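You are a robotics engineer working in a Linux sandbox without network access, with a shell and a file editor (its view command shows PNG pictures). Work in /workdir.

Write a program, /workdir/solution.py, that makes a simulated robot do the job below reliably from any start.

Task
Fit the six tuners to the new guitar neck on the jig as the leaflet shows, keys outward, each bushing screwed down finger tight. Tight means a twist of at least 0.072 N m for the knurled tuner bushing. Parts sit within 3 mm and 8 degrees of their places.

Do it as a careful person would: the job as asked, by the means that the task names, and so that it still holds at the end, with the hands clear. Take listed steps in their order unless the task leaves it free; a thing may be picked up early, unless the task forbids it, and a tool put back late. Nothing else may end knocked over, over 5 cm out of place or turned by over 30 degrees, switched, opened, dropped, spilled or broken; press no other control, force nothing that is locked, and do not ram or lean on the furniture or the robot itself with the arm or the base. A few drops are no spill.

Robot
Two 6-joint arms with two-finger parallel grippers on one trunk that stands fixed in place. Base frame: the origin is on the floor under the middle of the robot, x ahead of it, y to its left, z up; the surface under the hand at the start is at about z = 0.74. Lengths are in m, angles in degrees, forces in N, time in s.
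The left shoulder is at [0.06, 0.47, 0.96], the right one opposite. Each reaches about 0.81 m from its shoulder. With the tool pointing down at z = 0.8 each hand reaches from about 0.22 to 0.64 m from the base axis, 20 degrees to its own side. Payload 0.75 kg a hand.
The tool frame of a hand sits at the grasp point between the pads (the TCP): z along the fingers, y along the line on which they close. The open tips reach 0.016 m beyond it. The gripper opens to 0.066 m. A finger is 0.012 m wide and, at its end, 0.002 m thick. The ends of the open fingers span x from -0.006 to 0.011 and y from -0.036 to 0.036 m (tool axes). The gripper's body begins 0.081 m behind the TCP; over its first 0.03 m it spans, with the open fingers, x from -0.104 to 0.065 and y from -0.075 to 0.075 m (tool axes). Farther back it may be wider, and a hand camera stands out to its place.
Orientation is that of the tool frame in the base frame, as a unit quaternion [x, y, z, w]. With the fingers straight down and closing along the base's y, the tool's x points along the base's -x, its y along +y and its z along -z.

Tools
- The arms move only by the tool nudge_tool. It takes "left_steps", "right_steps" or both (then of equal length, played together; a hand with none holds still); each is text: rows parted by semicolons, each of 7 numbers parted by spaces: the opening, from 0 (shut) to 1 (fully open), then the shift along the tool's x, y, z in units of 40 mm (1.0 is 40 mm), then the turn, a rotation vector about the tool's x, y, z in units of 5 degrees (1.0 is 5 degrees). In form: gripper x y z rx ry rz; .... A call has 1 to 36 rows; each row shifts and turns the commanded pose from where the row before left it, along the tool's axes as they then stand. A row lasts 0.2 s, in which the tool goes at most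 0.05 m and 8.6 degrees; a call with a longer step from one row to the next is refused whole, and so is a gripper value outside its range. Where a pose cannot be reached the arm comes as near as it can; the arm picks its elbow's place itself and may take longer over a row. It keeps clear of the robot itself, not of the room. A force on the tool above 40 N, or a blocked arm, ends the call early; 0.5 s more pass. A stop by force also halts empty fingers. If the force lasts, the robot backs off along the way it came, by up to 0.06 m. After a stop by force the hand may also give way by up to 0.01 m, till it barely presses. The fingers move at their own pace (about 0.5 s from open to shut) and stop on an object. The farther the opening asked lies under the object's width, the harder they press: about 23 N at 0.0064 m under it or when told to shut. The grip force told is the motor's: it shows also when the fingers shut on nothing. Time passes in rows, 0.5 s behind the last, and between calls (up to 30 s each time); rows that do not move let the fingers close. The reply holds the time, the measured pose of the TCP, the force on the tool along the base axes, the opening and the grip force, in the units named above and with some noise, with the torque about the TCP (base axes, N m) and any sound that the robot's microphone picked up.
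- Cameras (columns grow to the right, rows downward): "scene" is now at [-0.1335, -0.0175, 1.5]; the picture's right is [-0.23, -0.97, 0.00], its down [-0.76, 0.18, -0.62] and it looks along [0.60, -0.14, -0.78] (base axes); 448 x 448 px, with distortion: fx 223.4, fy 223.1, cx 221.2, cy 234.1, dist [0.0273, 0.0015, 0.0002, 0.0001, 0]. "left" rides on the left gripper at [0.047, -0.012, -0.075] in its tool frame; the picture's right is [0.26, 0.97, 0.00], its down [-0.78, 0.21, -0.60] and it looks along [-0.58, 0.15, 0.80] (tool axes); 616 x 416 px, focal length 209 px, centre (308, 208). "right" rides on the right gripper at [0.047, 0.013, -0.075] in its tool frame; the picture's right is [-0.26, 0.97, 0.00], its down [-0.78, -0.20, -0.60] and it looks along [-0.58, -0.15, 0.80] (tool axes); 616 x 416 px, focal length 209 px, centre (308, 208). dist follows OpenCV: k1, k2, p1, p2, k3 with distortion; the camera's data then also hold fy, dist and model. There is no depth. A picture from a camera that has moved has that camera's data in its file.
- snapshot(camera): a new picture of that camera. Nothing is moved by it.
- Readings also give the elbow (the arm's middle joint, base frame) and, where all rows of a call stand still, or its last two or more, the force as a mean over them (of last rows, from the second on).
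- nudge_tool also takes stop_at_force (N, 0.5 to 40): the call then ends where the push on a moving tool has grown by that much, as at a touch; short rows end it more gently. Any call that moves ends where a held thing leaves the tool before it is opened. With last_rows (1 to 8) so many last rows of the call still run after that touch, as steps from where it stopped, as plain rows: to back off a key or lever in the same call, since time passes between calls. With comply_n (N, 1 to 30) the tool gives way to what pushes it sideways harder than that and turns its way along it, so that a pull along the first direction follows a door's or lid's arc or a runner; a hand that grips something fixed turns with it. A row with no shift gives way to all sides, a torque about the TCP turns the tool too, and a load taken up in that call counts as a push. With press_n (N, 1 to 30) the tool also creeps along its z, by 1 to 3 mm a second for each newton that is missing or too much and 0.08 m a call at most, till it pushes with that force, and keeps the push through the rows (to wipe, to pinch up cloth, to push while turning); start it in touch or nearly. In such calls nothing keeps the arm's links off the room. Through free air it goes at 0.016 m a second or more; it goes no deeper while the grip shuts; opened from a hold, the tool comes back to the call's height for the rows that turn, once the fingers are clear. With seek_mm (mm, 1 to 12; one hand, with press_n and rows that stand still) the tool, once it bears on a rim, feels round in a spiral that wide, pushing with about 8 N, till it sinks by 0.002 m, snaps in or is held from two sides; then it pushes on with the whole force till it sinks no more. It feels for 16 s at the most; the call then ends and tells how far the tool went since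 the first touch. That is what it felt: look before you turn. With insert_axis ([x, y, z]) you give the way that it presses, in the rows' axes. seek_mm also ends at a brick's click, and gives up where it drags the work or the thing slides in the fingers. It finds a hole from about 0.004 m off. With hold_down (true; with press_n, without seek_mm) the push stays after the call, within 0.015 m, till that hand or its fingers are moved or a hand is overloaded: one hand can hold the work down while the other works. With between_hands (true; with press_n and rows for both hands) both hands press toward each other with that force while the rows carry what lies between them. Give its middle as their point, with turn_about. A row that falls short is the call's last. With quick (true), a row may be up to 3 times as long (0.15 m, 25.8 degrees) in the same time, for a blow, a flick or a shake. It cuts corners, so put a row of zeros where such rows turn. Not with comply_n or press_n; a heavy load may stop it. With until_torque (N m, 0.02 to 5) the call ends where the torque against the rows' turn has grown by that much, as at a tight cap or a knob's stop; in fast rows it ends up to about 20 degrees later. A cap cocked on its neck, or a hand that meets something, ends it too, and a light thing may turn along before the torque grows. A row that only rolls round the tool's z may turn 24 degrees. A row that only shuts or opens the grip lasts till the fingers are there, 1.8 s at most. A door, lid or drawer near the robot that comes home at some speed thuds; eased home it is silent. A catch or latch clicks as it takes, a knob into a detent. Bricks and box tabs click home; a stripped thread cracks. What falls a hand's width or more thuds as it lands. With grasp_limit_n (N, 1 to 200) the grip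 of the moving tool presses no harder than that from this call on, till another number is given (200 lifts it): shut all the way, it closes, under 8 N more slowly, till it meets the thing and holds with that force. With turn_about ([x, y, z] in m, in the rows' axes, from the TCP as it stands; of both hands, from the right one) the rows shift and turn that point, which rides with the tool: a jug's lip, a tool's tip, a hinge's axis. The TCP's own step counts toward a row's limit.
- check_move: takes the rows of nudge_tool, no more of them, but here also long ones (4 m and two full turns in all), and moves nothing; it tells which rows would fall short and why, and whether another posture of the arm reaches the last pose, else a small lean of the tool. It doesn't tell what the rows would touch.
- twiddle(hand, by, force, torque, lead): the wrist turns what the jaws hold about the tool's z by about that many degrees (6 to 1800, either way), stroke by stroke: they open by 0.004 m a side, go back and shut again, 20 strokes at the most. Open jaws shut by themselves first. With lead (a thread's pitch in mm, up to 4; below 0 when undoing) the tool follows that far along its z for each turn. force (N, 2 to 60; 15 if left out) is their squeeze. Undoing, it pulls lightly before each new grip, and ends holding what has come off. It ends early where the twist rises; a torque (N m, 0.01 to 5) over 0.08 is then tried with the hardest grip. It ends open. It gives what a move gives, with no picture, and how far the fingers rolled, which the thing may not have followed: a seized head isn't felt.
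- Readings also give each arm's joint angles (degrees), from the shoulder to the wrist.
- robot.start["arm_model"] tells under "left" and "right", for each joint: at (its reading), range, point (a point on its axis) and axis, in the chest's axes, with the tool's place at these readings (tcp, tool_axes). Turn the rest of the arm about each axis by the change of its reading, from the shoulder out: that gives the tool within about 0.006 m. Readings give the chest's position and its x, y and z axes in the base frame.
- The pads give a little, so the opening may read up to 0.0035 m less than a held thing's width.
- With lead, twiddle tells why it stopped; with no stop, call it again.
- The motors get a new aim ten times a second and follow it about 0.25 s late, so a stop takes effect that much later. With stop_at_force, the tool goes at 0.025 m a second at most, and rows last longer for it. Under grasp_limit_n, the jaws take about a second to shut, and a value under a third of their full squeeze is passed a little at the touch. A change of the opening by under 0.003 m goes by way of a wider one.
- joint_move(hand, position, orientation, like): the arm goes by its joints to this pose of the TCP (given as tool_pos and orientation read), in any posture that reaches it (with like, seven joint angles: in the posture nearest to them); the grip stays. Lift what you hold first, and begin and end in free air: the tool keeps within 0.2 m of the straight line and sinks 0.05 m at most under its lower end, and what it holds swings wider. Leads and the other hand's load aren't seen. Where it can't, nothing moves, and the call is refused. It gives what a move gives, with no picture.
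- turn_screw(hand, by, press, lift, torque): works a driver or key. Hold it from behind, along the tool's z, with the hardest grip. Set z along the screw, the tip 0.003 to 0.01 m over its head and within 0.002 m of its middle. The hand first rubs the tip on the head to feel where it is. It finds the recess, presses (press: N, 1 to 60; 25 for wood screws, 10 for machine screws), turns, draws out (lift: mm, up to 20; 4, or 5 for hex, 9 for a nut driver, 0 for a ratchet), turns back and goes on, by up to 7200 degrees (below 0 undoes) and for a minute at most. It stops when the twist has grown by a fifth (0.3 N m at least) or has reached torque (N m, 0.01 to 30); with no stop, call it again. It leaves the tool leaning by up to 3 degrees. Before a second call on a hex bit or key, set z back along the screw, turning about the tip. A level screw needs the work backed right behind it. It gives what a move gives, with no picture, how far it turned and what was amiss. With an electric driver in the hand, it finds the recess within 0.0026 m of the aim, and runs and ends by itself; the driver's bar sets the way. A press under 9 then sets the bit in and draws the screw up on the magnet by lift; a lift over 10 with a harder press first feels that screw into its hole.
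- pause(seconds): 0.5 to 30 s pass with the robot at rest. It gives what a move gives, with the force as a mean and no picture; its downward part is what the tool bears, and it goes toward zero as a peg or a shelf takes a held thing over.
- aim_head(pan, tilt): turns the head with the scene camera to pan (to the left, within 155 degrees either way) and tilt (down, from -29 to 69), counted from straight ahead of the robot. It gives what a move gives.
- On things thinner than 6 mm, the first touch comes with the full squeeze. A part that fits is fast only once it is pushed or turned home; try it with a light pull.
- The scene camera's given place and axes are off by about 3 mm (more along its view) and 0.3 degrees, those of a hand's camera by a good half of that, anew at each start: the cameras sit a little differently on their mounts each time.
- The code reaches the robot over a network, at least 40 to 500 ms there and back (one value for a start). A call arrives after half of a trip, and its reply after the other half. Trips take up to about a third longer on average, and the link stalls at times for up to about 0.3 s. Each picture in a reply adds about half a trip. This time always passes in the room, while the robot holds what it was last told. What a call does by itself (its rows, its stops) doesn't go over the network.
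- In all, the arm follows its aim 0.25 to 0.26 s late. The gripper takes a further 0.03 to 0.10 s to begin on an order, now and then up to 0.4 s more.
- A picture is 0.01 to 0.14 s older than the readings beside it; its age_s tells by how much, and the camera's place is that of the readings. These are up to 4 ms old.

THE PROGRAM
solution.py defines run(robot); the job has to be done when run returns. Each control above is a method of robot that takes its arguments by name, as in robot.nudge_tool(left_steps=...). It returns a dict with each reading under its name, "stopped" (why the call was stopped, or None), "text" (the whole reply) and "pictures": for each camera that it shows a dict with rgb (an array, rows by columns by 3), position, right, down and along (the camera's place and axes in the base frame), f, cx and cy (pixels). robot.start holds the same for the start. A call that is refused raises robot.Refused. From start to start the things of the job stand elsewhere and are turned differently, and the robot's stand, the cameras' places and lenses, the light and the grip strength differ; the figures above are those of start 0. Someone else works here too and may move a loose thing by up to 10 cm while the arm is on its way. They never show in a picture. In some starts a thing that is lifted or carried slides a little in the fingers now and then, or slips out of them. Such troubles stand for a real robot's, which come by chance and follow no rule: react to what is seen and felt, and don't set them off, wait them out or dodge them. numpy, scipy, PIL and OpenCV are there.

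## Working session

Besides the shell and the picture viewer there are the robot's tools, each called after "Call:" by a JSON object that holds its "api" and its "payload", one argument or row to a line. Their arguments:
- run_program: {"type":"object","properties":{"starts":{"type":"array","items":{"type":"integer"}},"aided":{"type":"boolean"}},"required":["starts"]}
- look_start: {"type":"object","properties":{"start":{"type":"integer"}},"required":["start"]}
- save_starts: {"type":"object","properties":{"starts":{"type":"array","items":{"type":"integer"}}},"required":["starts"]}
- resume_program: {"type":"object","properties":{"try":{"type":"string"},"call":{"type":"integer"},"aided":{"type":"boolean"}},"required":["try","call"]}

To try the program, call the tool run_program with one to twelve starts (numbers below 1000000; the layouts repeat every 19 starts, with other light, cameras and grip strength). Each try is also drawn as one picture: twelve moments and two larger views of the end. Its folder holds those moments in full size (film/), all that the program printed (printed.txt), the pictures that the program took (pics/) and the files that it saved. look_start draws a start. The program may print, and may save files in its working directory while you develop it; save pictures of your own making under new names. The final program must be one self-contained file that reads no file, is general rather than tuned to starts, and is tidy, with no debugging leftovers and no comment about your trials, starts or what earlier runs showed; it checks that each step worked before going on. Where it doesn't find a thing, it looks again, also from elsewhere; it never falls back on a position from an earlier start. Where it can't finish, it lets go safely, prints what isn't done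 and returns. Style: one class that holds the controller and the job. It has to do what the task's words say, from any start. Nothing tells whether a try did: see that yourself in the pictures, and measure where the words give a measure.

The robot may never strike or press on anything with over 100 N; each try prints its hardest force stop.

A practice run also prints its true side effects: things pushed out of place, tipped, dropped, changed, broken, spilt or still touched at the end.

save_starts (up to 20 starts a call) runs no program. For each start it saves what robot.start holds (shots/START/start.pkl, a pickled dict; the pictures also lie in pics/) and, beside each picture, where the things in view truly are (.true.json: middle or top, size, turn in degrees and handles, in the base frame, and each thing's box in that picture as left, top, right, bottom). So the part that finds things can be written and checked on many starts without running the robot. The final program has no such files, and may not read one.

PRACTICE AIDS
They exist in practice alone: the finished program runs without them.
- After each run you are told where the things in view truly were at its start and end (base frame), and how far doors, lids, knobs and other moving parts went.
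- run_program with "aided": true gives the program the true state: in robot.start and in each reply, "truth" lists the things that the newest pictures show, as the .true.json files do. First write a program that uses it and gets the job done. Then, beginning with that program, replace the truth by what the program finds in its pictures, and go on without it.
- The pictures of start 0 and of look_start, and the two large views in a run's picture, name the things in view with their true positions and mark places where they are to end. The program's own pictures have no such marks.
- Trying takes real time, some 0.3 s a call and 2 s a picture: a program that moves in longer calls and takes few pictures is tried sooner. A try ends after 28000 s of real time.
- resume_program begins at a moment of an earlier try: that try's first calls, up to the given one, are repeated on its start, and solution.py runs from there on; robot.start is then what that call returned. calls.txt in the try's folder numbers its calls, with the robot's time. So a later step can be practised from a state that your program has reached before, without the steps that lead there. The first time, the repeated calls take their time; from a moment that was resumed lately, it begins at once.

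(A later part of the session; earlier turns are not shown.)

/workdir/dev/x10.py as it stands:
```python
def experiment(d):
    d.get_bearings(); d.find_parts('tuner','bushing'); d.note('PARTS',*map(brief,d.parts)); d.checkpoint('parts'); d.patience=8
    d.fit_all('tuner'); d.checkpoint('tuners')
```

Call:
{"api": "run_program", "payload": {
  "starts": [38,39,40,41,42,43,44,46,47,49,52,54],
  "aided": true
}}

```text
start 38: the program ran to its end; ended at 433 s after 227 calls; force stops 0; side effects: none; picture: runs/019_start38/film.png
truly, at the start (base frame, m): machine head tuner middle [0.489, 0.169, 0.772], turned 178.0 degrees; machine head tuner middle [0.64, 0.23, 0.76], turned -125.0 degrees; machine head tuner middle [0.295, -0.042, 0.76], turned 162.0 degrees; machine head tuner middle [0.413, 0.078, 0.772], turned -175.0 degrees; machine head tuner middle [0.469, -0.096, 0.76], turned -177.0 degrees; machine head tuner middle [0.305, 0.087, 0.76], turned -148.0 degrees; new guitar neck middle [0.391, -0.296, 0.781], turned -91.0 degrees; knurled tuner bushing middle [0.34, 0.263, 0.747], turned 8.0 degrees; knurled tuner bushing middle [0.391, 0.304, 0.748], turned -148.0 degrees; knurled tuner bushing middle [0.435, 0.238, 0.76], turned -23.0 degrees; knurled tuner bushing middle [0.319, 0.179, 0.748], turned -39.0 degrees; knurled tuner bushing middle [0.502, 0.285, 0.748], turned -179.0 degrees; knurled tuner bushing middle [0.449, 0.177, 0.76], turned 36.0 degrees; neck board middle [0.391, -0.319, 0.756], turned -91.0 degrees; tuner jig middle [0.545, -0.275, 0.759], turned -90.0 degrees; tuner board middle [0.475, 0.165, 0.749], turned -90.0 degrees
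truly, at the end (base frame, m): machine head tuner middle [0.508, -0.018, 0.781], turned 90.0 degrees; machine head tuner middle [0.583, -0.018, 0.781], turned -90.0 degrees; machine head tuner middle [0.582, -0.059, 0.781], turned -89.0 degrees; machine head tuner middle [0.507, -0.102, 0.781], turned 90.0 degrees; machine head tuner middle [0.582, -0.102, 0.781], turned -90.0 degrees; machine head tuner middle [0.508, -0.06, 0.781], turned 90.0 degrees; new guitar neck middle [0.391, -0.296, 0.781], turned -91.0 degrees; tuner jig middle [0.545, -0.275, 0.759], turned -90.0 degrees; tuner leaflet middle [0.787, -0.171, 0.873], turned -87.0 degrees; neck board middle [0.391, -0.319, 0.756], turned -91.0 degrees; tuner board middle [0.475, 0.165, 0.749], turned -90.0 degrees; red harness lead middle [0.799, 0.181, 0.742]

start 39: the program ran to its end; ended at 500 s after 289 calls; force stops 0; side effects: none; picture: runs/019_start39/film.png
truly, at the start (base frame, m): machine head tuner middle [0.421, 0.242, 0.772], turned -90.0 degrees; machine head tuner middle [0.643, 0.124, 0.76], turned -62.0 degrees; machine head tuner middle [0.464, 0.169, 0.772], turned 108.0 degrees; machine head tuner middle [0.595, 0.221, 0.772], turned 41.0 degrees; machine head tuner middle [0.557, 0.317, 0.76], turned 28.0 degrees; machine head tuner middle [0.471, 0.1, 0.772], turned 87.0 degrees; new guitar neck middle [0.401, -0.353, 0.781], turned -97.0 degrees; knurled tuner bushing middle [0.29, -0.073, 0.748], turned 84.0 degrees; knurled tuner bushing middle [0.343, 0.061, 0.748], turned 141.0 degrees; knurled tuner bushing middle [0.439, 0.056, 0.748], turned 6.0 degrees; knurled tuner bushing middle [0.345, 0.123, 0.76], turned 13.0 degrees; knurled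 tuner bushing middle [0.441, 0.287, 0.748], turned -110.0 degrees; knurled tuner bushing middle [0.288, 0.176, 0.748], turned 169.0 degrees; tuner board middle [0.475, 0.165, 0.749], turned -90.0 degrees; neck board middle [0.398, -0.375, 0.756], turned -97.0 degrees; tuner jig middle [0.545, -0.275, 0.759], turned -90.0 degrees
truly, at the end (base frame, m): machine head tuner middle [0.582, -0.102, 0.781], turned -90.0 degrees; machine head tuner middle [0.582, -0.017, 0.781], turned -90.0 degrees; machine head tuner middle [0.507, -0.102, 0.781], turned 90.0 degrees; machine head tuner middle [0.507, -0.059, 0.781], turned 89.0 degrees; machine head tuner middle [0.582, -0.06, 0.781], turned -90.0 degrees; machine head tuner middle [0.507, -0.018, 0.781], turned 90.0 degrees; new guitar neck middle [0.401, -0.353, 0.781], turned -97.0 degrees; knurled tuner bushing middle [0.29, -0.073, 0.748], turned 84.0 degrees; knurled tuner bushing middle [0.343, 0.061, 0.748], turned 141.0 degrees; knurled tuner bushing middle [0.439, 0.056, 0.748], turned 6.0 degrees; tuner jig middle [0.545, -0.275, 0.759], turned -90.0 degrees; tuner leaflet middle [0.784, -0.126, 0.873], turned -94.0 degrees; tuner board middle [0.475, 0.165, 0.749], turned -90.0 degrees; neck board middle [0.398, -0.375, 0.756], turned -97.0 degrees; red mini plug middle [0.724, 0.162, 0.745], turned 90.0 degrees; red mini plug middle [0.724, 0.198, 0.745], turned 90.0 degrees

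start 40: the program ran to its end; ended at 494 s after 273 calls; force stops 0; side effects: none; picture: runs/019_start40/film.png
truly, at the start (base frame, m): machine head tuner middle [0.443, 0.277, 0.764], turned 44.0 degrees; machine head tuner middle [0.654, 0.219, 0.76], turned -14.0 degrees; machine head tuner middle [0.51, 0.303, 0.76], turned 132.0 degrees; machine head tuner middle [0.592, 0.209, 0.772], turned -105.0 degrees; machine head tuner middle [0.45, 0.11, 0.772], turned 83.0 degrees; machine head tuner middle [0.618, 0.09, 0.766], turned 138.0 degrees; new guitar neck middle [0.398, -0.327, 0.781], turned -93.0 degrees; knurled tuner bushing middle [0.357, 0.08, 0.76], turned 157.0 degrees; knurled tuner bushing middle [0.43, 0.207, 0.76], turned 65.0 degrees; knurled tuner bushing middle [0.455, 0.051, 0.748], turned -70.0 degrees; knurled tuner bushing middle [0.297, 0.178, 0.748], turned 156.0 degrees; knurled tuner bushing middle [0.51, 0.197, 0.76], turned -153.0 degrees; knurled tuner bushing middle [0.463, 0.168, 0.76], turned -112.0 degrees; tuner board middle [0.475, 0.165, 0.749], turned -90.0 degrees; neck board middle [0.397, -0.349, 0.756], turned -93.0 degrees; tuner jig middle [0.545, -0.275, 0.759], turned -90.0 degrees
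truly, at the end (base frame, m): machine head tuner middle [0.583, -0.018, 0.781], turned -89.0 degrees; machine head tuner middle [0.507, -0.102, 0.781], turned 89.0 degrees; machine head tuner middle [0.507, -0.018, 0.781], turned 89.0 degrees; machine head tuner middle [0.583, -0.06, 0.781], turned -90.0 degrees; machine head tuner middle [0.582, -0.102, 0.781], turned -90.0 degrees; machine head tuner middle [0.508, -0.06, 0.781], turned 89.0 degrees; new guitar neck middle [0.398, -0.327, 0.781], turned -93.0 degrees; knurled tuner bushing middle [0.357, 0.08, 0.76], turned 157.0 degrees; knurled tuner bushing middle [0.51, 0.197, 0.76], turned -153.0 degrees; tuner jig middle [0.545, -0.275, 0.759], turned -90.0 degrees; tuner leaflet middle [0.785, -0.215, 0.873], turned -84.0 degrees; tuner board middle [0.475, 0.165, 0.749], turned -90.0 degrees; neck board middle [0.397, -0.349, 0.756], turned -93.0 degrees; red mini plug middle [0.724, 0.162, 0.745], turned 90.0 degrees; red mini plug middle [0.724, 0.198, 0.745], turned 90.0 degrees; red mini plug middle [0.724, 0.232, 0.745], turned 90.0 degrees

start 41: the program ran to its end; ended at 865 s after 402 calls; force stops 0; side effects: none; picture: runs/019_start41/film.png
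truly, at the start (base frame, m): machine head tuner middle [0.523, 0.297, 0.748], turned 99.0 degrees; machine head tuner middle [0.46, 0.013, 0.76], turned -161.0 degrees; machine head tuner middle [0.49, 0.12, 0.772], turned 46.0 degrees; machine head tuner middle [0.411, 0.319, 0.76], turned -41.0 degrees; machine head tuner middle [0.438, 0.274, 0.763], turned 92.0 degrees; machine head tuner middle [0.644, 0.183, 0.76], turned -106.0 degrees; new guitar neck middle [0.374, -0.316, 0.781], turned -89.0 degrees; knurled tuner bushing middle [0.407, 0.134, 0.76], turned 14.0 degrees; knurled tuner bushing middle [0.315, 0.155, 0.748], turned -175.0 degrees; knurled tuner bushing middle [0.293, -0.163, 0.748], turned -63.0 degrees; knurled tuner bushing middle [0.648, 0.092, 0.748], turned -54.0 degrees; knurled tuner bushing middle [0.618, 0.244, 0.748], turned -73.0 degrees; knurled tuner bushing middle [0.428, 0.15, 0.76], turned -151.0 degrees; tuner board middle [0.475, 0.165, 0.749], turned -90.0 degrees; neck board middle [0.375, -0.338, 0.756], turned -89.0 degrees
truly, at the end (base frame, m): machine head tuner middle [0.508, -0.102, 0.781], turned 90.0 degrees; machine head tuner middle [0.583, -0.06, 0.781], turned -90.0 degrees; machine head tuner middle [0.583, -0.102, 0.781], turned -90.0 degrees; machine head tuner middle [0.508, -0.018, 0.781], turned 90.0 degrees; machine head tuner middle [0.507, -0.06, 0.781], turned 89.0 degrees; machine head tuner middle [0.582, -0.018, 0.781], turned -90.0 degrees; new guitar neck middle [0.362, -0.314, 0.781], turned -92.0 degrees; knurled tuner bushing middle [0.315, 0.155, 0.748], turned -175.0 degrees; knurled tuner bushing middle [0.648, 0.092, 0.748], turned -54.0 degrees; knurled tuner bushing middle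 [0.618, 0.244, 0.748], turned -73.0 degrees; tuner jig middle [0.545, -0.275, 0.759], turned -90.0 degrees; tuner leaflet middle [0.775, -0.173, 0.873], turned -78.0 degrees; tuner board middle [0.475, 0.165, 0.749], turned -90.0 degrees; neck board middle [0.375, -0.338, 0.756], turned -89.0 degrees; red mini plug middle [0.724, 0.232, 0.745], turned 90.0 degrees; red harness lead middle [0.799, 0.18, 0.742]
Mishap: there is no way to take a tuner to its place.
Mishap: no tuner is within reach.
Mishap: there is no way to take a tuner to its place.
Mishap: no tuner is within reach.
Mishap: the tuner has slipped out.
Mishap: the tuner does not sit in the fingers as it should.

start 42: the program ran to its end; ended at 493 s after 249 calls; force stops 0; side effects: none; picture: runs/019_start42/film.png
truly, at the start (base frame, m): machine head tuner middle [0.374, 0.309, 0.765], turned -152.0 degrees; machine head tuner middle [0.362, 0.135, 0.76], turned 164.0 degrees; machine head tuner middle [0.396, 0.209, 0.772], turned -32.0 degrees; machine head tuner middle [0.423, 0.332, 0.76], turned 178.0 degrees; machine head tuner middle [0.687, 0.232, 0.76], turned -78.0 degrees; machine head tuner middle [0.543, 0.212, 0.772], turned 61.0 degrees; new guitar neck middle [0.452, -0.282, 0.781], turned -88.0 degrees; knurled tuner bushing middle [0.634, 0.287, 0.76], turned 82.0 degrees; knurled tuner bushing middle [0.453, 0.237, 0.76], turned 32.0 degrees; knurled tuner bushing middle [0.428, 0.111, 0.748], turned 43.0 degrees; knurled tuner bushing middle [0.541, 0.287, 0.76], turned 73.0 degrees; knurled tuner bushing middle [0.668, 0.331, 0.748], turned -35.0 degrees; tuner board middle [0.525, 0.215, 0.749], turned -90.0 degrees; neck board middle [0.453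, -0.305, 0.756], turned -88.0 degrees
truly, at the end (base frame, m): machine head tuner middle [0.557, -0.01, 0.781], turned 90.0 degrees; machine head tuner middle [0.632, -0.051, 0.781], turned -89.0 degrees; machine head tuner middle [0.631, 0.032, 0.781], turned -90.0 degrees; machine head tuner middle [0.632, -0.01, 0.781], turned -90.0 degrees; machine head tuner middle [0.556, -0.052, 0.781], turned 90.0 degrees; machine head tuner middle [0.556, 0.033, 0.781], turned 90.0 degrees; new guitar neck middle [0.452, -0.282, 0.781], turned -88.0 degrees; knurled tuner bushing middle [0.51, 0.116, 0.748], turned 180.0 degrees; knurled tuner bushing middle [0.428, 0.111, 0.748], turned 43.0 degrees; tuner jig middle [0.595, -0.225, 0.759], turned -90.0 degrees; tuner leaflet middle [0.82, -0.095, 0.873], turned -101.0 degrees; tuner board middle [0.525, 0.215, 0.749], turned -90.0 degrees; neck board middle [0.453, -0.305, 0.756], turned -88.0 degrees; red harness lead middle [0.849, 0.231, 0.742]

start 43: the program ran to its end; ended at 486 s after 325 calls; force stops 0; side effects: none; picture: runs/019_start43/film.png
truly, at the start (base frame, m): machine head tuner middle [0.42, 0.098, 0.772], turned 152.0 degrees; machine head tuner middle [0.503, 0.119, 0.772], turned 153.0 degrees; machine head tuner middle [0.397, 0.27, 0.766], turned -152.0 degrees; machine head tuner middle [0.629, 0.203, 0.762], turned -7.0 degrees; machine head tuner middle [0.627, 0.1, 0.766], turned 67.0 degrees; machine head tuner middle [0.305, 0.194, 0.76], turned -136.0 degrees; new guitar neck middle [0.374, -0.277, 0.781], turned -91.0 degrees; knurled tuner bushing middle [0.488, 0.311, 0.748], turned 45.0 degrees; knurled tuner bushing middle [0.557, 0.31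, 0.748], turned -156.0 degrees; knurled tuner bushing middle [0.472, 0.038, 0.748], turned -100.0 degrees; knurled tuner bushing middle [0.633, 0.054, 0.748], turned -140.0 degrees; knurled tuner bushing middle [0.452, 0.281, 0.748], turned -81.0 degrees; knurled tuner bushing middle [0.363, 0.154, 0.76], turned 147.0 degrees; tuner board middle [0.475, 0.165, 0.749], turned -90.0 degrees; neck board middle [0.373, -0.3, 0.756], turned -91.0 degrees; red mini plug middle [0.724, 0.162, 0.745], turned 90.0 degrees
truly, at the end (base frame, m): machine head tuner middle [0.582, -0.06, 0.781], turned -90.0 degrees; machine head tuner middle [0.583, -0.102, 0.781], turned -90.0 degrees; machine head tuner middle [0.507, -0.018, 0.781], turned 90.0 degrees; machine head tuner middle [0.508, -0.102, 0.781], turned 89.0 degrees; machine head tuner middle [0.508, -0.06, 0.781], turned 90.0 degrees; machine head tuner middle [0.582, -0.018, 0.781], turned -90.0 degrees; new guitar neck middle [0.374, -0.277, 0.781], turned -91.0 degrees; knurled tuner bushing middle [0.488, 0.311, 0.748], turned 45.0 degrees; knurled tuner bushing middle [0.557, 0.31, 0.748], turned -156.0 degrees; knurled tuner bushing middle [0.472, 0.038, 0.748], turned -100.0 degrees; knurled tuner bushing middle [0.633, 0.054, 0.748], turned -140.0 degrees; knurled tuner bushing middle [0.452, 0.281, 0.748], turned -81.0 degrees; knurled tuner bushing middle [0.363, 0.154, 0.76], turned 147.0 degrees; tuner jig middle [0.545, -0.275, 0.759], turned -90.0 degrees; tuner leaflet middle [0.747, -0.204, 0.873], turned -94.0 degrees; neck board middle [0.373, -0.3, 0.756], turned -91.0 degrees

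start 44: the program ran to its end; ended at 481 s after 257 calls; force stops 0; side effects: none; picture: runs/019_start44/film.png
truly, at the start (base frame, m): machine head tuner middle [0.374, 0.324, 0.76], turned 166.0 degrees; machine head tuner middle [0.468, 0.16, 0.772], turned -30.0 degrees; machine head tuner middle [0.658, 0.132, 0.772], turned -159.0 degrees; machine head tuner middle [0.659, 0.325, 0.76], turned -96.0 degrees; machine head tuner middle [0.648, 0.188, 0.772], turned 78.0 degrees; machine head tuner middle [0.44, 0.327, 0.76], turned 89.0 degrees; new guitar neck middle [0.428, -0.266, 0.781], turned -83.0 degrees; knurled tuner bushing middle [0.625, 0.246, 0.76], turned 78.0 degrees; knurled tuner bushing middle [0.532, 0.296, 0.76], turned -159.0 degrees; knurled tuner bushing middle [0.573, 0.239, 0.76], turned -60.0 degrees; knurled tuner bushing middle [0.484, 0.363, 0.748], turned 63.0 degrees; knurled tuner bushing middle [0.355, 0.238, 0.748], turned 2.0 degrees; knurled tuner bushing middle [0.359, 0.273, 0.747], turned -19.0 degrees; tuner board middle [0.525, 0.215, 0.749], turned -90.0 degrees; neck board middle [0.431, -0.288, 0.756], turned -83.0 degrees; tuner jig middle [0.595, -0.225, 0.759], turned -90.0 degrees
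truly, at the end (base frame, m): machine head tuner middle [0.558, -0.01, 0.781], turned 90.0 degrees; machine head tuner middle [0.632, -0.01, 0.781], turned -89.0 degrees; machine head tuner middle [0.557, -0.052, 0.781], turned 90.0 degrees; machine head tuner middle [0.632, 0.032, 0.781], turned -90.0 degrees; machine head tuner middle [0.557, 0.032, 0.781], turned 90.0 degrees; machine head tuner middle [0.633, -0.052, 0.781], turned -90.0 degrees; new guitar neck middle [0.428, -0.266, 0.781], turned -83.0 degrees; tuner jig middle [0.595, -0.225, 0.759], turned -90.0 degrees; tuner leaflet middle [0.839, -0.073, 0.873], turned -96.0 degrees; tuner board middle [0.525, 0.215, 0.749], turned -90.0 degrees; neck board middle [0.431, -0.288, 0.756], turned -83.0 degrees; red mini plug middle [0.774, 0.212, 0.745], turned 90.0 degrees; red mini plug middle [0.774, 0.248, 0.745], turned 90.0 degrees; red mini plug middle [0.774, 0.282, 0.745], turned 90.0 degrees; red harness lead middle [0.849, 0.23, 0.742]; red mini plug middle [0.774, 0.318, 0.745], turned 90.0 degrees

start 46: the program ran to its end; ended at 497 s after 272 calls; force stops 0; side effects: none; picture: runs/019_start46/film.png
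truly, at the start (base frame, m): machine head tuner middle [0.618, 0.237, 0.767], turned 77.0 degrees; machine head tuner middle [0.539, 0.238, 0.772], turned 64.0 degrees; machine head tuner middle [0.639, 0.072, 0.76], turned -107.0 degrees; machine head tuner middle [0.345, 0.306, 0.76], turned -167.0 degrees; machine head tuner middle [0.434, 0.321, 0.76], turned -27.0 degrees; machine head tuner middle [0.319, 0.207, 0.764], turned 47.0 degrees; new guitar neck middle [0.392, -0.309, 0.781], turned -92.0 degrees; knurled tuner bushing middle [0.391, 0.121, 0.76], turned -2.0 degrees; knurled tuner bushing middle [0.522, 0.147, 0.76], turned -178.0 degrees; knurled tuner bushing middle [0.359, 0.043, 0.747], turned -9.0 degrees; knurled tuner bushing middle [0.461, 0.205, 0.76], turned -115.0 degrees; knurled tuner bushing middle [0.486, 0.108, 0.76], turned 35.0 degrees; knurled tuner bushing middle [0.308, 0.096, 0.748], turned 136.0 degrees; tuner board middle [0.475, 0.165, 0.749], turned -90.0 degrees; neck board middle [0.391, -0.331, 0.756], turned -92.0 degrees; tuner jig middle [0.545, -0.275, 0.759], turned -90.0 degrees
truly, at the end (base frame, m): machine head tuner middle [0.507, -0.059, 0.781], turned 90.0 degrees; machine head tuner middle [0.507, -0.018, 0.781], turned 90.0 degrees; machine head tuner middle [0.507, -0.102, 0.781], turned 90.0 degrees; machine head tuner middle [0.582, -0.06, 0.781], turned -91.0 degrees; machine head tuner middle [0.582, -0.102, 0.781], turned -91.0 degrees; new guitar neck middle [0.392, -0.309, 0.781], turned -92.0 degrees; tuner jig middle [0.545, -0.275, 0.759], turned -90.0 degrees; tuner leaflet middle [0.747, -0.188, 0.873], turned -97.0 degrees; tuner board middle [0.475, 0.165, 0.749], turned -90.0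 degrees; neck board middle [0.391, -0.331, 0.756], turned -92.0 degrees; yellow scrap tray middle [0.615, -0.682, 0.753], turned -90.0 degrees

start 47: the program ran to its end; ended at 502 s after 244 calls; force stops 0; side effects: none; picture: runs/019_start47/film.png
truly, at the start (base frame, m): machine head tuner middle [0.416, 0.184, 0.747], turned -100.0 degrees; machine head tuner middle [0.426, 0.363, 0.772], turned 104.0 degrees; machine head tuner middle [0.344, 0.293, 0.76], turned -167.0 degrees; machine head tuner middle [0.677, 0.266, 0.765], turned 136.0 degrees; machine head tuner middle [0.478, 0.209, 0.76], turned -76.0 degrees; machine head tuner middle [0.703, 0.345, 0.76], turned -25.0 degrees; new guitar neck middle [0.454, -0.171, 0.781], turned -90.0 degrees; knurled tuner bushing middle [0.51, 0.457, 0.748], turned -80.0 degrees; knurled tuner bushing middle [0.384, 0.411, 0.747], turned 45.0 degrees; knurled tuner bushing middle [0.365, 0.108, 0.748], turned 115.0 degrees; knurled tuner bushing middle [0.34, 0.233, 0.748], turned -136.0 degrees; knurled tuner bushing middle [0.438, 0.457, 0.748], turned -47.0 degrees; tuner board middle [0.525, 0.315, 0.749], turned -90.0 degrees; neck board middle [0.454, -0.194, 0.756], turned -90.0 degrees; tuner jig middle [0.595, -0.125, 0.759], turned -90.0 degrees
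truly, at the end (base frame, m): machine head tuner middle [0.558, 0.048, 0.781], turned 91.0 degrees; machine head tuner middle [0.557, 0.132, 0.781], turned 90.0 degrees; machine head tuner middle [0.633, 0.09, 0.781], turned -90.0 degrees; machine head tuner middle [0.557, 0.09, 0.781], turned 90.0 degrees; machine head tuner middle [0.632, 0.131, 0.781], turned -91.0 degrees; machine head tuner middle [0.632, 0.048, 0.781], turned -90.0 degrees; new guitar neck middle [0.454, -0.171, 0.781], turned -90.0 degrees; knurled tuner bushing middle [0.365, 0.108, 0.748], turned 115.0 degrees; tuner jig middle [0.595, -0.125, 0.759], turned -90.0 degrees; tuner leaflet middle [0.802, -0.016, 0.873], turned -81.0 degrees; tuner board middle [0.525, 0.315, 0.749], turned -90.0 degrees; neck board middle [0.454, -0.194, 0.756], turned -90.0 degrees; yellow scrap tray middle [0.665, -0.532, 0.753], turned -90.0 degrees

start 49: the program ran to its end; ended at 559 s after 292 calls; force stops 0; side effects: none; picture: runs/019_start49/film.png
truly, at the start (base frame, m): machine head tuner middle [0.519, 0.216, 0.772], turned -16.0 degrees; machine head tuner middle [0.627, 0.266, 0.76], turned -176.0 degrees; machine head tuner middle [0.3, 0.238, 0.76], turned -38.0 degrees; machine head tuner middle [0.328, 0.303, 0.76], turned -1.0 degrees; machine head tuner middle [0.418, 0.401, 0.747], turned -94.0 degrees; machine head tuner middle [0.352, 0.384, 0.76], turned 173.0 degrees; new guitar neck middle [0.379, -0.224, 0.781], turned -88.0 degrees; knurled tuner bushing middle [0.305, 0.139, 0.748], turned -123.0 degrees; knurled tuner bushing middle [0.422, 0.16, 0.748], turned -143.0 degrees; knurled tuner bushing middle [0.523, 0.413, 0.748], turned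 88.0 degrees; knurled tuner bushing middle [0.514, 0.378, 0.748], turned 13.0 degrees; knurled tuner bushing middle [0.56, 0.394, 0.748], turned -48.0 degrees; knurled tuner bushing middle [0.559, 0.249, 0.76], turned -133.0 degrees; neck board middle [0.38, -0.247, 0.756], turned -88.0 degrees; tuner board middle [0.475, 0.265, 0.749], turned -90.0 degrees; tuner jig middle [0.545, -0.175, 0.759], turned -90.0 degrees
truly, at the end (base frame, m): machine head tuner middle [0.583, 0.082, 0.781], turned -90.0 degrees; machine head tuner middle [0.508, 0.082, 0.781], turned 91.0 degrees; machine head tuner middle [0.583, 0.04, 0.781], turned -90.0 degrees; machine head tuner middle [0.582, -0.002, 0.781], turned -90.0 degrees; machine head tuner middle [0.508, -0.002, 0.781], turned 90.0 degrees; machine head tuner middle [0.508, 0.04, 0.781], turned 90.0 degrees; new guitar neck middle [0.379, -0.224, 0.781], turned -88.0 degrees; tuner jig middle [0.545, -0.175, 0.759], turned -90.0 degrees; tuner leaflet middle [0.74, -0.029, 0.873], turned -94.0 degrees; tuner board middle [0.475, 0.265, 0.749], turned -90.0 degrees; neck board middle [0.38, -0.247, 0.756], turned -88.0 degrees; yellow scrap tray middle [0.615, -0.582, 0.753], turned -90.0 degrees
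Mishap: there is no way to take a tuner to its place.
Mishap: no tuner is within reach.
Mishap: there is no way to take a tuner to its place.
Mishap: no tuner is within reach.
Mishap: there is no way to take a tuner to its place.
Mishap: no tuner is within reach.

start 52: the program ran to its end; ended at 519 s after 340 calls; force stops 0; side effects: none; picture: runs/019_start52/film.png
truly, at the start (base frame, m): machine head tuner middle [0.544, 0.409, 0.76], turned -154.0 degrees; machine head tuner middle [0.624, 0.334, 0.772], turned -76.0 degrees; machine head tuner middle [0.455, 0.205, 0.772], turned -122.0 degrees; machine head tuner middle [0.563, 0.156, 0.763], turned 80.0 degrees; machine head tuner middle [0.412, 0.319, 0.772], turned -65.0 degrees; machine head tuner middle [0.447, 0.402, 0.76], turned -24.0 degrees; new guitar neck middle [0.459, -0.268, 0.781], turned -93.0 degrees; knurled tuner bushing middle [0.515, 0.316, 0.76], turned 139.0 degrees; knurled tuner bushing middle [0.625, 0.376, 0.748], turned -74.0 degrees; knurled tuner bushing middle [0.51, 0.129, 0.748], turned 116.0 degrees; knurled tuner bushing middle [0.382, 0.376, 0.748], turned 179.0 degrees; knurled tuner bushing middle [0.346, 0.249, 0.748], turned 98.0 degrees; tuner board middle [0.525, 0.265, 0.749], turned -90.0 degrees; neck board middle [0.457, -0.29, 0.756], turned -93.0 degrees; tuner jig middle [0.595, -0.175, 0.759], turned -90.0 degrees
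truly, at the end (base frame, m): machine head tuner middle [0.633, 0.039, 0.781], turned -91.0 degrees; machine head tuner middle [0.633, 0.082, 0.781], turned -90.0 degrees; machine head tuner middle [0.558, 0.082, 0.781], turned 90.0 degrees; machine head tuner middle [0.558, 0.04, 0.781], turned 89.0 degrees; machine head tuner middle [0.558, -0.002, 0.781], turned 89.0 degrees; machine head tuner middle [0.633, -0.002, 0.781], turned -90.0 degrees; new guitar neck middle [0.459, -0.268, 0.781], turned -93.0 degrees; tuner jig middle [0.595, -0.175, 0.759], turned -90.0 degrees; tuner leaflet middle [0.842, -0.08, 0.873], turned -81.0 degrees; tuner board middle [0.525, 0.265, 0.749], turned -90.0 degrees; neck board middle [0.457, -0.29, 0.756], turned -93.0 degrees; red harness lead middle [0.849, 0.28, 0.742]; yellow scrap tray middle [0.665, -0.582, 0.753], turned -90.0 degrees
Mishap: a tuner does not go in.

start 54: the program ran to its end; ended at 744 s after 306 calls; force stops 0; side effects: none; picture: runs/019_start54/film.png
truly, at the start (base frame, m): machine head tuner middle [0.509, 0.216, 0.772], turned 173.0 degrees; machine head tuner middle [0.616, 0.261, 0.772], turned 171.0 degrees; machine head tuner middle [0.546, 0.36, 0.76], turned -64.0 degrees; machine head tuner middle [0.371, 0.165, 0.751], turned 152.0 degrees; machine head tuner middle [0.468, 0.354, 0.76], turned -174.0 degrees; machine head tuner middle [0.662, 0.186, 0.772], turned -67.0 degrees; new guitar neck middle [0.427, -0.251, 0.781], turned -90.0 degrees; knurled tuner bushing middle [0.438, 0.323, 0.747], turned 79.0 degrees; knurled tuner bushing middle [0.502, -0.082, 0.748], turned -150.0 degrees; knurled tuner bushing middle [0.355, 0.033, 0.748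], turned -42.0 degrees; knurled tuner bushing middle [0.581, 0.314, 0.748], turned -27.0 degrees; knurled tuner bushing middle [0.656, 0.258, 0.76], turned -95.0 degrees; tuner board middle [0.55, 0.209, 0.749], turned -86.0 degrees; neck board middle [0.427, -0.273, 0.756], turned -90.0 degrees
truly, at the end (base frame, m): machine head tuner middle [0.557, 0.033, 0.781], turned 90.0 degrees; machine head tuner middle [0.558, -0.01, 0.781], turned 90.0 degrees; machine head tuner middle [0.557, -0.051, 0.781], turned 89.0 degrees; machine head tuner middle [0.633, -0.052, 0.781], turned -89.0 degrees; machine head tuner middle [0.633, -0.01, 0.781], turned -91.0 degrees; machine head tuner middle [0.632, 0.032, 0.781], turned -91.0 degrees; new guitar neck middle [0.427, -0.251, 0.781], turned -90.0 degrees; tuner jig middle [0.595, -0.225, 0.759], turned -90.0 degrees; tuner board middle [0.55, 0.209, 0.749], turned -86.0 degrees; neck board middle [0.427, -0.273, 0.756], turned -90.0 degrees; tuner leaflet middle [0.83, -0.159, 0.873], turned -89.0 degrees; red harness lead middle [0.849, 0.231, 0.742]
Mishap: no tuner is within reach.
Mishap: no tuner is within reach.
Mishap: no tuner is within reach.
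```

```bash
cd /workdir; for d in runs/019_*; do echo $d $(grep -c inspect $d/log.txt) insp $(grep -c ' look ' $d/log.txt) looks $(grep -c ' pick ' $d/log.txt) picks $(grep -c ' sink ' $d/log.txt) sinks $(grep CHECKPOINT $d/log.txt | awk '{print $5,$1,$2,$3}'); done; sed -n '/CHECKPOINT parts/,$p' runs/019_start41/log.txt | grep -v 'arrive\|look \|park\| grip ' | cut -c1-190 | head -150
```

```text
runs/019_start38 13 insp 66 looks 6 picks 12 sinks parts 78 209 435 tuners 227 433 730
runs/019_start39 14 insp 80 looks 8 picks 19 sinks parts 80 228 482 tuners 289 500 798
runs/019_start40 12 insp 75 looks 8 picks 18 sinks parts 72 206 427 tuners 273 494 773
runs/019_start41 26 insp 119 looks 13 picks 23 sinks parts 123 347 641 tuners 402 865 1184
runs/019_start42 12 insp 72 looks 8 picks 17 sinks parts 72 211 431 tuners 249 493 774
runs/019_start43 12 insp 87 looks 8 picks 24 sinks parts 72 194 418 tuners 325 486 789
runs/019_start44 12 insp 70 looks 8 picks 16 sinks parts 72 204 399 tuners 257 481 775
runs/019_start46 12 insp 75 looks 7 picks 18 sinks parts 72 203 429 tuners 272 497 800
runs/019_start47 15 insp 73 looks 7 picks 14 sinks parts 84 242 511 tuners 244 502 840
runs/019_start49 15 insp 86 looks 11 picks 17 sinks parts 72 163 366 tuners 292 559 966
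runs/019_start52 14 insp 87 looks 7 picks 22 sinks parts 76 202 432 tuners 340 519 811
runs/019_start54 30 insp 106 looks 7 picks 14 sinks parts 90 286 536 tuners 306 744 1045
 123  347  641  CHECKPOINT parts call 123
 123  347  641  fit_one tuner 0
 123  347  641   route tuner@[455  24 739]/0 [567 -20 761]/180 -> leg(left n1 c1.8 [564 -18 798]/46) 0.1s
 123  347  641    MISHAP route there is no way to take a tuner to its place
 123  347  642   route tuner@[402 306 739]/1 [567 -20 761]/180 -> leg(left n1 c2.2 [565 -18 798]/41) 0.1s
 123  347  642   route tuner@[630 183 740]/0 [567 -20 761]/180 -> leg(left n1 c1.7 [565 -18 798]/41) 0.1s
 123  347  642   route tuner@[451 260 747]/36 [567 -20 761]/180 -> leg(left n1 c1.9 [566 -17 798]/46) 0.1s
 123  347  642    MISHAP route there is no way to take a tuner to its place
 123  347  642   pick tuner@[630 183 740]/0 leg(left n1 c1.7 [565 -18 798]/41) [567 -20 761]/180
 126  358  650     rest_part [view60] tuner [630 183 740]/180 [[0.74 0.74 0.74 ... 0.74 0.74 0.74]
 [0.74 0.74 0.74 ... 0. -> [[630 184 740]/180 0.7753] 
 126  358  650    sight left tuner@[630 184 740]/0 -> 0.001151 [630 184 740]/180 truth [0.644, 0.183, 0.76] yaw -106.0 tilt 0 z [0.74, 0.781]
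 131  364  654    sink left 0.007867
 135  367  659    measure_grip left view61 2 -> 0.751 pinch [3.1 0.2 9.7] axis [-64.3   0.4 -76.6]
 135  367  659   route tuner@[630 184 740]/0 [567 -20 761]/180 left -> leg(left n1 c0.3 [565 -17 798]/40) 0.0s
 135  367  659   insert left [565 -17 798]/40 0
 137  371  664    measure_grip left view62 1 -> 0.7264 pinch [3.3 0.  9.1] axis [-64.6   0.5 -76.3]
 141  375  668    sink left 0.008604
 143  375  670    measure_grip left view63 1 -> 0.5984 pinch [ 3.5 -0.1  8.6] axis [-64.8  -0.2 -76.1]
 143  375  670    release left
 147  380  675    seated view64 tuner@[568 -20 762]/0 -> [[568 -20 760]/180 0.6228] (0.2 -0.1 -0.8 | 0.4 -0.2 -0.1) truth [0.582, -0.018, 0.781] yaw -90.0 tilt 0 z [0.761, 0.802]
 147  380  675  fit_one tuner 1
 147  380  675   route tuner@[455  24 739]/0 [567 -61 761]/180 -> leg(right n1 c1.6 [567 -64 798]/35) 0.1s
 147  380  675    MISHAP route there is no way to take a tuner to its place
 147  380  676   route tuner@[402 306 739]/1 [567 -61 761]/180 -> leg(left n1 c4.2 [559 -57 798]/51) 0.1s
 147  380  676   route tuner@[451 260 747]/36 [567 -61 761]/180 -> leg(left n1 c4.1 [563 -57 802]/51) 0.1s
 147  380  676    MISHAP route there is no way to take a tuner to its place
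 147  380  676   pick tuner@[455  24 739]/0 leg(right n1 c1.6 [567 -64 798]/35) [567 -61 761]/180
 150  391  684     rest_part [view65] tuner [455  24 739]/180 [[0.74 0.74 0.74 ... 0.74 0.74 0.74]
 [0.74 0.74 0.74 ... 0. -> [[455  24 739]/180 0.8511] 
 150  391  684    sight right tuner@[455  24 739]/0 -> 0.0008334 [455  24 739]/180 truth [0.46, 0.013, 0.76] yaw -161.0 tilt 0 z [0.74, 0.781]
 153  395  687    sink right 0.007372
 157  398  691    measure_grip right view66 2 -> 0.7831 pinch [ 4.  -0.   8.8] axis [-54.8  -0.4 -83.6]
 157  398  691   route tuner@[455  24 739]/0 [567 -61 761]/180 right -> leg(right n1 c-0.0 [567 -63 799]/33) 0.1s
 157  398  691   insert right [567 -63 799]/33 1
 159  403  698    measure_grip right view67 1 -> 0.7459 pinch [ 4.  -0.2  9.1] axis [-56.2  -1.  -82.7]
 165  409  704    sink right 0.008866
 167  410  707    measure_grip right view68 1 -> 0.7132 pinch [4.4 0.  8.6] axis [-56.   -0.6 -82.8]
 167  410  707    release right
 171  414  712    seated view69 tuner@[567 -62 761]/0 -> [[567 -62 761]/179 0.6248] (0.1 -0.4 0.2 | 0.3 0.6 0.4) truth [0.583, -0.06, 0.781] yaw -90.0 tilt 0 z [0.761, 0.802]
 171  414  712  fit_one tuner 2
 171  414  712    MISHAP route there is no way to take a tuner to its place
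 171  414  713    MISHAP route there is no way to take a tuner to its place
 171  414  713    MISHAP route there is no way to take a tuner to its place
 171  414  713    MISHAP route there is no way to take a tuner to its place
 171  414  718   route tuner@[499 108 752]/0 [ 567 -104  761]/180 -> leg(left n2 c3.7 [479 103 789]/10) 1.4s
 171  414  722   route tuner@[402 306 739]/1 [ 567 -104  761]/180 -> leg(left n2 c8.1 [552 103 789]/20) 1.4s
 171  414  725   route tuner@[451 260 747]/36 [ 567 -104  761]/180 -> leg(left n2 c8.1 [551 104 789]/28) 1.4s
 171  414  741   route tuner@[512 272 753]/106 [ 567 -104  761]/180 -> leg(left n3 c12.8 [487 354 777]/36) 10.6s
 171  414  741   pick tuner@[499 108 752]/0 leg(left n2 c3.7 [479 103 789]/10) [ 567 -104  761]/180
 174  437  757     rest_part [view70] tuner [499 108 752]/180 [[0.74 0.74 0.74 ... 0.74 0.74 0.74]
 [0.74 0.74 0.74 ... 0. -> [[500 109 752]/180 0.7937] 
 174  437  757    sight left tuner@[500 109 752]/0 -> 0.001142 [500 109 752]/180 truth [0.49, 0.12, 0.772] yaw 46.0 tilt 0 z [0.752, 0.792]
 179  443  760    sink left 0.007142
 183  446  765    measure_grip left view71 2 -> 0.7189 pinch [3.4 0.1 8.4] axis [-16.8   1.  -98.6]
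 183  446  767   route tuner@[500 109 752]/0 [ 567 -104  761]/180 left -> leg(left n2 c2.8 [479 103 787]/10) 1.2s
 183  446  767   set_down left leg(left n2 c2.8 [479 103 787]/10)
 185  452  772    measure_grip left view72 1 -> 0.6762 pinch [3.1 0.2 8.8] axis [-18.   -0.3 -98.4]
 187  454  774    sink left 0.005064
 188  455  775    release left
 190  458  777  fit_one tuner 2
 190  458  777   route tuner@[480 103 750]/0 [ 567 -104  761]/180 -> leg(right n1 c1.9 [ 563 -104  798]/46) 0.2s
 190  458  778    MISHAP route there is no way to take a tuner to its place
 190  458  778    MISHAP route there is no way to take a tuner to its place
 190  458  778    MISHAP route there is no way to take a tuner to its place
 190  458  778   pick tuner@[480 103 750]/0 leg(right n1 c1.9 [ 563 -104  798]/46) [ 567 -104  761]/180
 193  467  784     rest_part [view73] tuner [480 103 750]/180 [[0.74 0.74 0.74 ... 0.74 0.74 0.74]
 [0.74 0.74 0.74 ... 0. -> [[479 105 752]/180 0.8514] 
 193  467  784    sight right tuner@[479 105 752]/0 -> 0.002844 [479 105 752]/180 truth [0.487, 0.118, 0.772] yaw -30.0 tilt 0 z [0.752, 0.793]
 196  471  786    sink right 0.00811
 200  474  790    measure_grip right view74 2 -> 0.7205 pinch [5.9 0.4 9.9] axis [-71.9   0.6 -69.5]
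 200  474  790   route tuner@[479 105 752]/0 [ 567 -104  761]/180 right -> leg(right n1 c-0.0 [ 564 -104  800]/46) 0.0s
 200  474  790   insert right [ 564 -104  800]/46 2
 202  478  795    measure_grip right view75 1 -> 0.7447 pinch [ 6.1  0.2 10. ] axis [-71.8  -0.1 -69.7]
 206  482  799    sink right 0.008857
 208  483  801    measure_grip right view76 1 -> 0.7028 pinch [6.1 0.2 9.8] axis [-72.3   1.1 -69. ]
 208  483  801    release right
 212  487  805    seated view77 tuner@[ 567 -103  761]/1 -> [[ 566 -103  762]/180 0.7417] (-1.2 0.5 0.6 | -0.1 -0.2 -0.7) truth [0.583, -0.102, 0.781] yaw -90.0 tilt 0 z [0.761, 0.802]
 212  487  805  fit_one tuner 3
 212  487  806   route tuner@[402 306 739]/1 [519 -19 761]/180 -> leg(left n1 c1.5 [518 -18 798]/35) 0.2s
 212  487  806   route tuner@[451 260 747]/36 [519 -19 761]/180 -> leg(left n1 c4.2 [519 -18 798]/28) 0.1s
 212  487  806   route tuner@[512 272 753]/106 [519 -19 761]/180 -> leg(left n1 c3.8 [519  -5 792]/56) 0.1s
 212  487  806   pick tuner@[402 306 739]/1 leg(left n1 c1.5 [518 -18 798]/35) [519 -19 761]/180
 215  499  814     rest_part [view78] tuner [402 306 739]/179 [[0.74 0.74 0.74 ... 0.74 0.74 0.74]
 [0.74 0.74 0.74 ... 0. -> [[401 306 739]/180 0.6795] 
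 215  499  814    sight left tuner@[401 306 739]/0 -> 0.0007808 [401 306 739]/180 truth [0.411, 0.319, 0.76] yaw -41.0 tilt 0 z [0.74, 0.781]
 218  502  817    sink left 0.008209
 222  506  820    measure_grip left view79 2 -> 0.6593 pinch [ 3.1 -0.1  9.1] axis [-55.   -1.2 -83.5]
 222  506  821   route tuner@[401 306 739]/0 [519 -19 761]/180 left -> leg(left n1 c-0.1 [517 -18 798]/33) 0.1s
 222  506  821   insert left [517 -18 798]/33 3
 224  513  828    measure_grip left view80 1 -> 0.6017 pinch [ 6.5 -0.  12.8] axis [-42.9   0.3 -90.3]
 234  522  837    sink left 0.01167
 236  523  839    measure_grip left view81 1 -> 0.745 pinch [ 7.   0.1 13.3] axis [-44.3  -0.  -89.7]
 238  525  842    measure_grip left view82 1 -> 0.7141 pinch [ 7.   0.1 13.4] axis [-43.9  -0.  -89.9]
 246  532  849    sink left 0.01001
 248  533  851    measure_grip left view83 1 -> 0.7147 pinch [ 7.   0.  13.4] axis [-44.6  -0.  -89.5]
 248  533  851    release left
 252  538  855    seated view84 tuner@[520 -21 761]/0 -> [[520 -20 761]/180 0.6826] (0.0 -0.1 0.1 | 0.2 -0.1 0.6) truth [0.508, -0.018, 0.781] yaw 90.0 tilt 0 z [0.761, 0.802]
 252  538  855  fit_one tuner 4
 252  538  855    MISHAP route there is no way to take a tuner to its place
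 252  538  856   route tuner@[512 272 753]/106 [520 -62 761]/180 -> leg(left n1 c5.3 [520 -47 792]/56) 0.1s
 252  538  857   route tuner@[451 260 747]/36 [520 -62 761]/180 -> leg(left n2 c3.9 [473 219 787]/10) 1.2s
 252  538  863   route tuner@[512 272 753]/106 [520 -62 761]/180 -> leg(left n1 c5.3 [520 -47 792]/56) 6.0s
 252  538  863   pick tuner@[451 260 747]/36 leg(left n2 c3.9 [473 219 787]/10) [520 -62 761]/180
 254  549  871     rest_part [view85] tuner [451 260 747]/144 [[0.74 0.74 0.74 ... 0.74 0.74 0.74]
 [0.74 0.74 0.74 ... 0. -> [[452 260 747]/140 0.681] 
 254  549  871    sight left tuner@[452 260 747]/40 -> 0.001917 [452 260 747]/140 truth [0.438, 0.274, 0.763] yaw 92.0 tilt 36 z [0.74, 0.786]
 259  555  874    sink left 0.007714
 263  558  876    measure_grip left view86 2 -> 0.6421 pinch [ 3.8 -0.2  8.9] axis [ 17.6  -1.6 -98.4]
 263  558  878   route tuner@[452 260 747]/40 [520 -62 761]/180 left -> leg(left n2 c2.8 [472 221 786]/10) 1.3s
 263  558  878   set_down left leg(left n2 c2.8 [472 221 786]/10)
 265  565  883    measure_grip left view87 1 -> 0.7319 pinch [ 2.4 -0.2  8.4] axis [ 12.2  -1.6 -99.2]
 267  568  884    sink left 0.005034
 268  568  885    release left
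 270  571  887  fit_one tuner 4
 270  571  887   route tuner@[465 222 750]/0 [519 -62 761]/180 -> leg(left n1 c1.9 [516 -60 798]/46) 0.2s
 270  571  887   route tuner@[512 272 753]/106 [519 -62 761]/180 -> leg(left n1 c5.3 [519 -47 792]/56) 0.1s
 270  571  887   pick tuner@[465 222 750]/0 leg(left n1 c1.9 [516 -60 798]/46) [519 -62 761]/180
 272  575  890     rest_part [view88] tuner [465 222 750]/180 [[0.74 0.74 0.74 ... 0.74 0.74 0.74]
 [0.74 0.74 0.74 ... 0. -> [[467 222 752]/180 0.7384] 
 272  575  890    sight left tuner@[467 222 752]/0 -> 0.002758 [467 222 752]/180 truth [0.464, 0.211, 0.772] yaw 164.0 tilt 0 z [0.752, 0.793]
 275  579  891    sink left 0.007461
 279  582  895    measure_grip left view89 2 -> 0.6444 pinch [ 3.3 -0.   9.6] axis [-70.1  -1.1 -71.3]
 279  582  895   route tuner@[467 222 752]/0 [519 -62 761]/180 left -> leg(left n1 c0.3 [516 -59 798]/45) 0.1s
 279  582  895   insert left [516 -59 798]/45 4
 281  587  899    measure_grip left view90 1 -> 0.7211 pinch [3.4 0.1 9.5] axis [-70.4  -0.7 -71. ]
 289  594  904    sink left 0.007993
 291  595  905    measure_grip left view91 1 -> 0.6854 pinch [ 3.5 -0.   9.2] axis [-71.1  -0.2 -70.3]
 291  595  905    release left
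 295  600  909    seated view92 tuner@[519 -62 762]/0 -> [[519 -62 760]/180 0.6322] (-0.3 0.1 -0.5 | 0.1 -0.3 -0.5) truth [0.507, -0.06, 0.781] yaw 89.0 tilt 0 z [0.761, 0.802]
 295  600  909  fit_one tuner 5
 295  600  909    MISHAP route there is no way to take a tuner to its place
 295  600  915   route tuner@[512 272 753]/106 [ 519 -104  761]/180 -> leg(left n2 c7.2 [494 114 792]/46) 5.9s
 295  600  915   pick tuner@[512 272 753]/106 leg(left n2 c7.2 [494 114 792]/46) [ 519 -104  761]/180
 297  612  921     rest_part [view93] tuner [512 272 753]/74 [[0.74 0.74 0.74 ... 0.74 0.74 0.74]
 [0.74 0.74 0.74 ... 0. -> [[513 270 751]/68 0.6629] 
 297  612  921    sight left tuner@[513 270 751]/112 -> 0.00748 [513 270 751]/68 truth [0.523, 0.297, 0.748] yaw 99.0 tilt 106 z [0.732, 0.764]
 297  612  926     MISHAP route there is no way to take a tuner to its place
 297  612  926  fit_one tuner 5
 297  612  927    MISHAP route there is no way to take a tuner to its place
 297  612  932    MISHAP route there is no way to take a tuner to its place
 297  612  932   lose tuner@[513 270 751]/112
 297  612  932    forget [524.9 279.3 748.3]
 297  612  932   MISHAP fit_one no tuner is within reach
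 297  612  932  fit_one tuner 5
 299  626  938   inspect [541.  284.2 747. ]
 303  633  944    recognise [view95 view96] tuner [541.  284.2 747. ] -> [[512 273 754]/74 0.6273] 
 303  633  945    recognise [view95 view96] bushing [541.  284.2 747. ] -> [[540 295 746]/125 0.372] 
 303  633  946    MISHAP route there is no way to take a tuner to its place
 303  633  953   route tuner@[512 273 754]/106 [ 519 -104  761]/180 -> leg(left n2 c8.2 [494 111 792]/46) 7.3s
```

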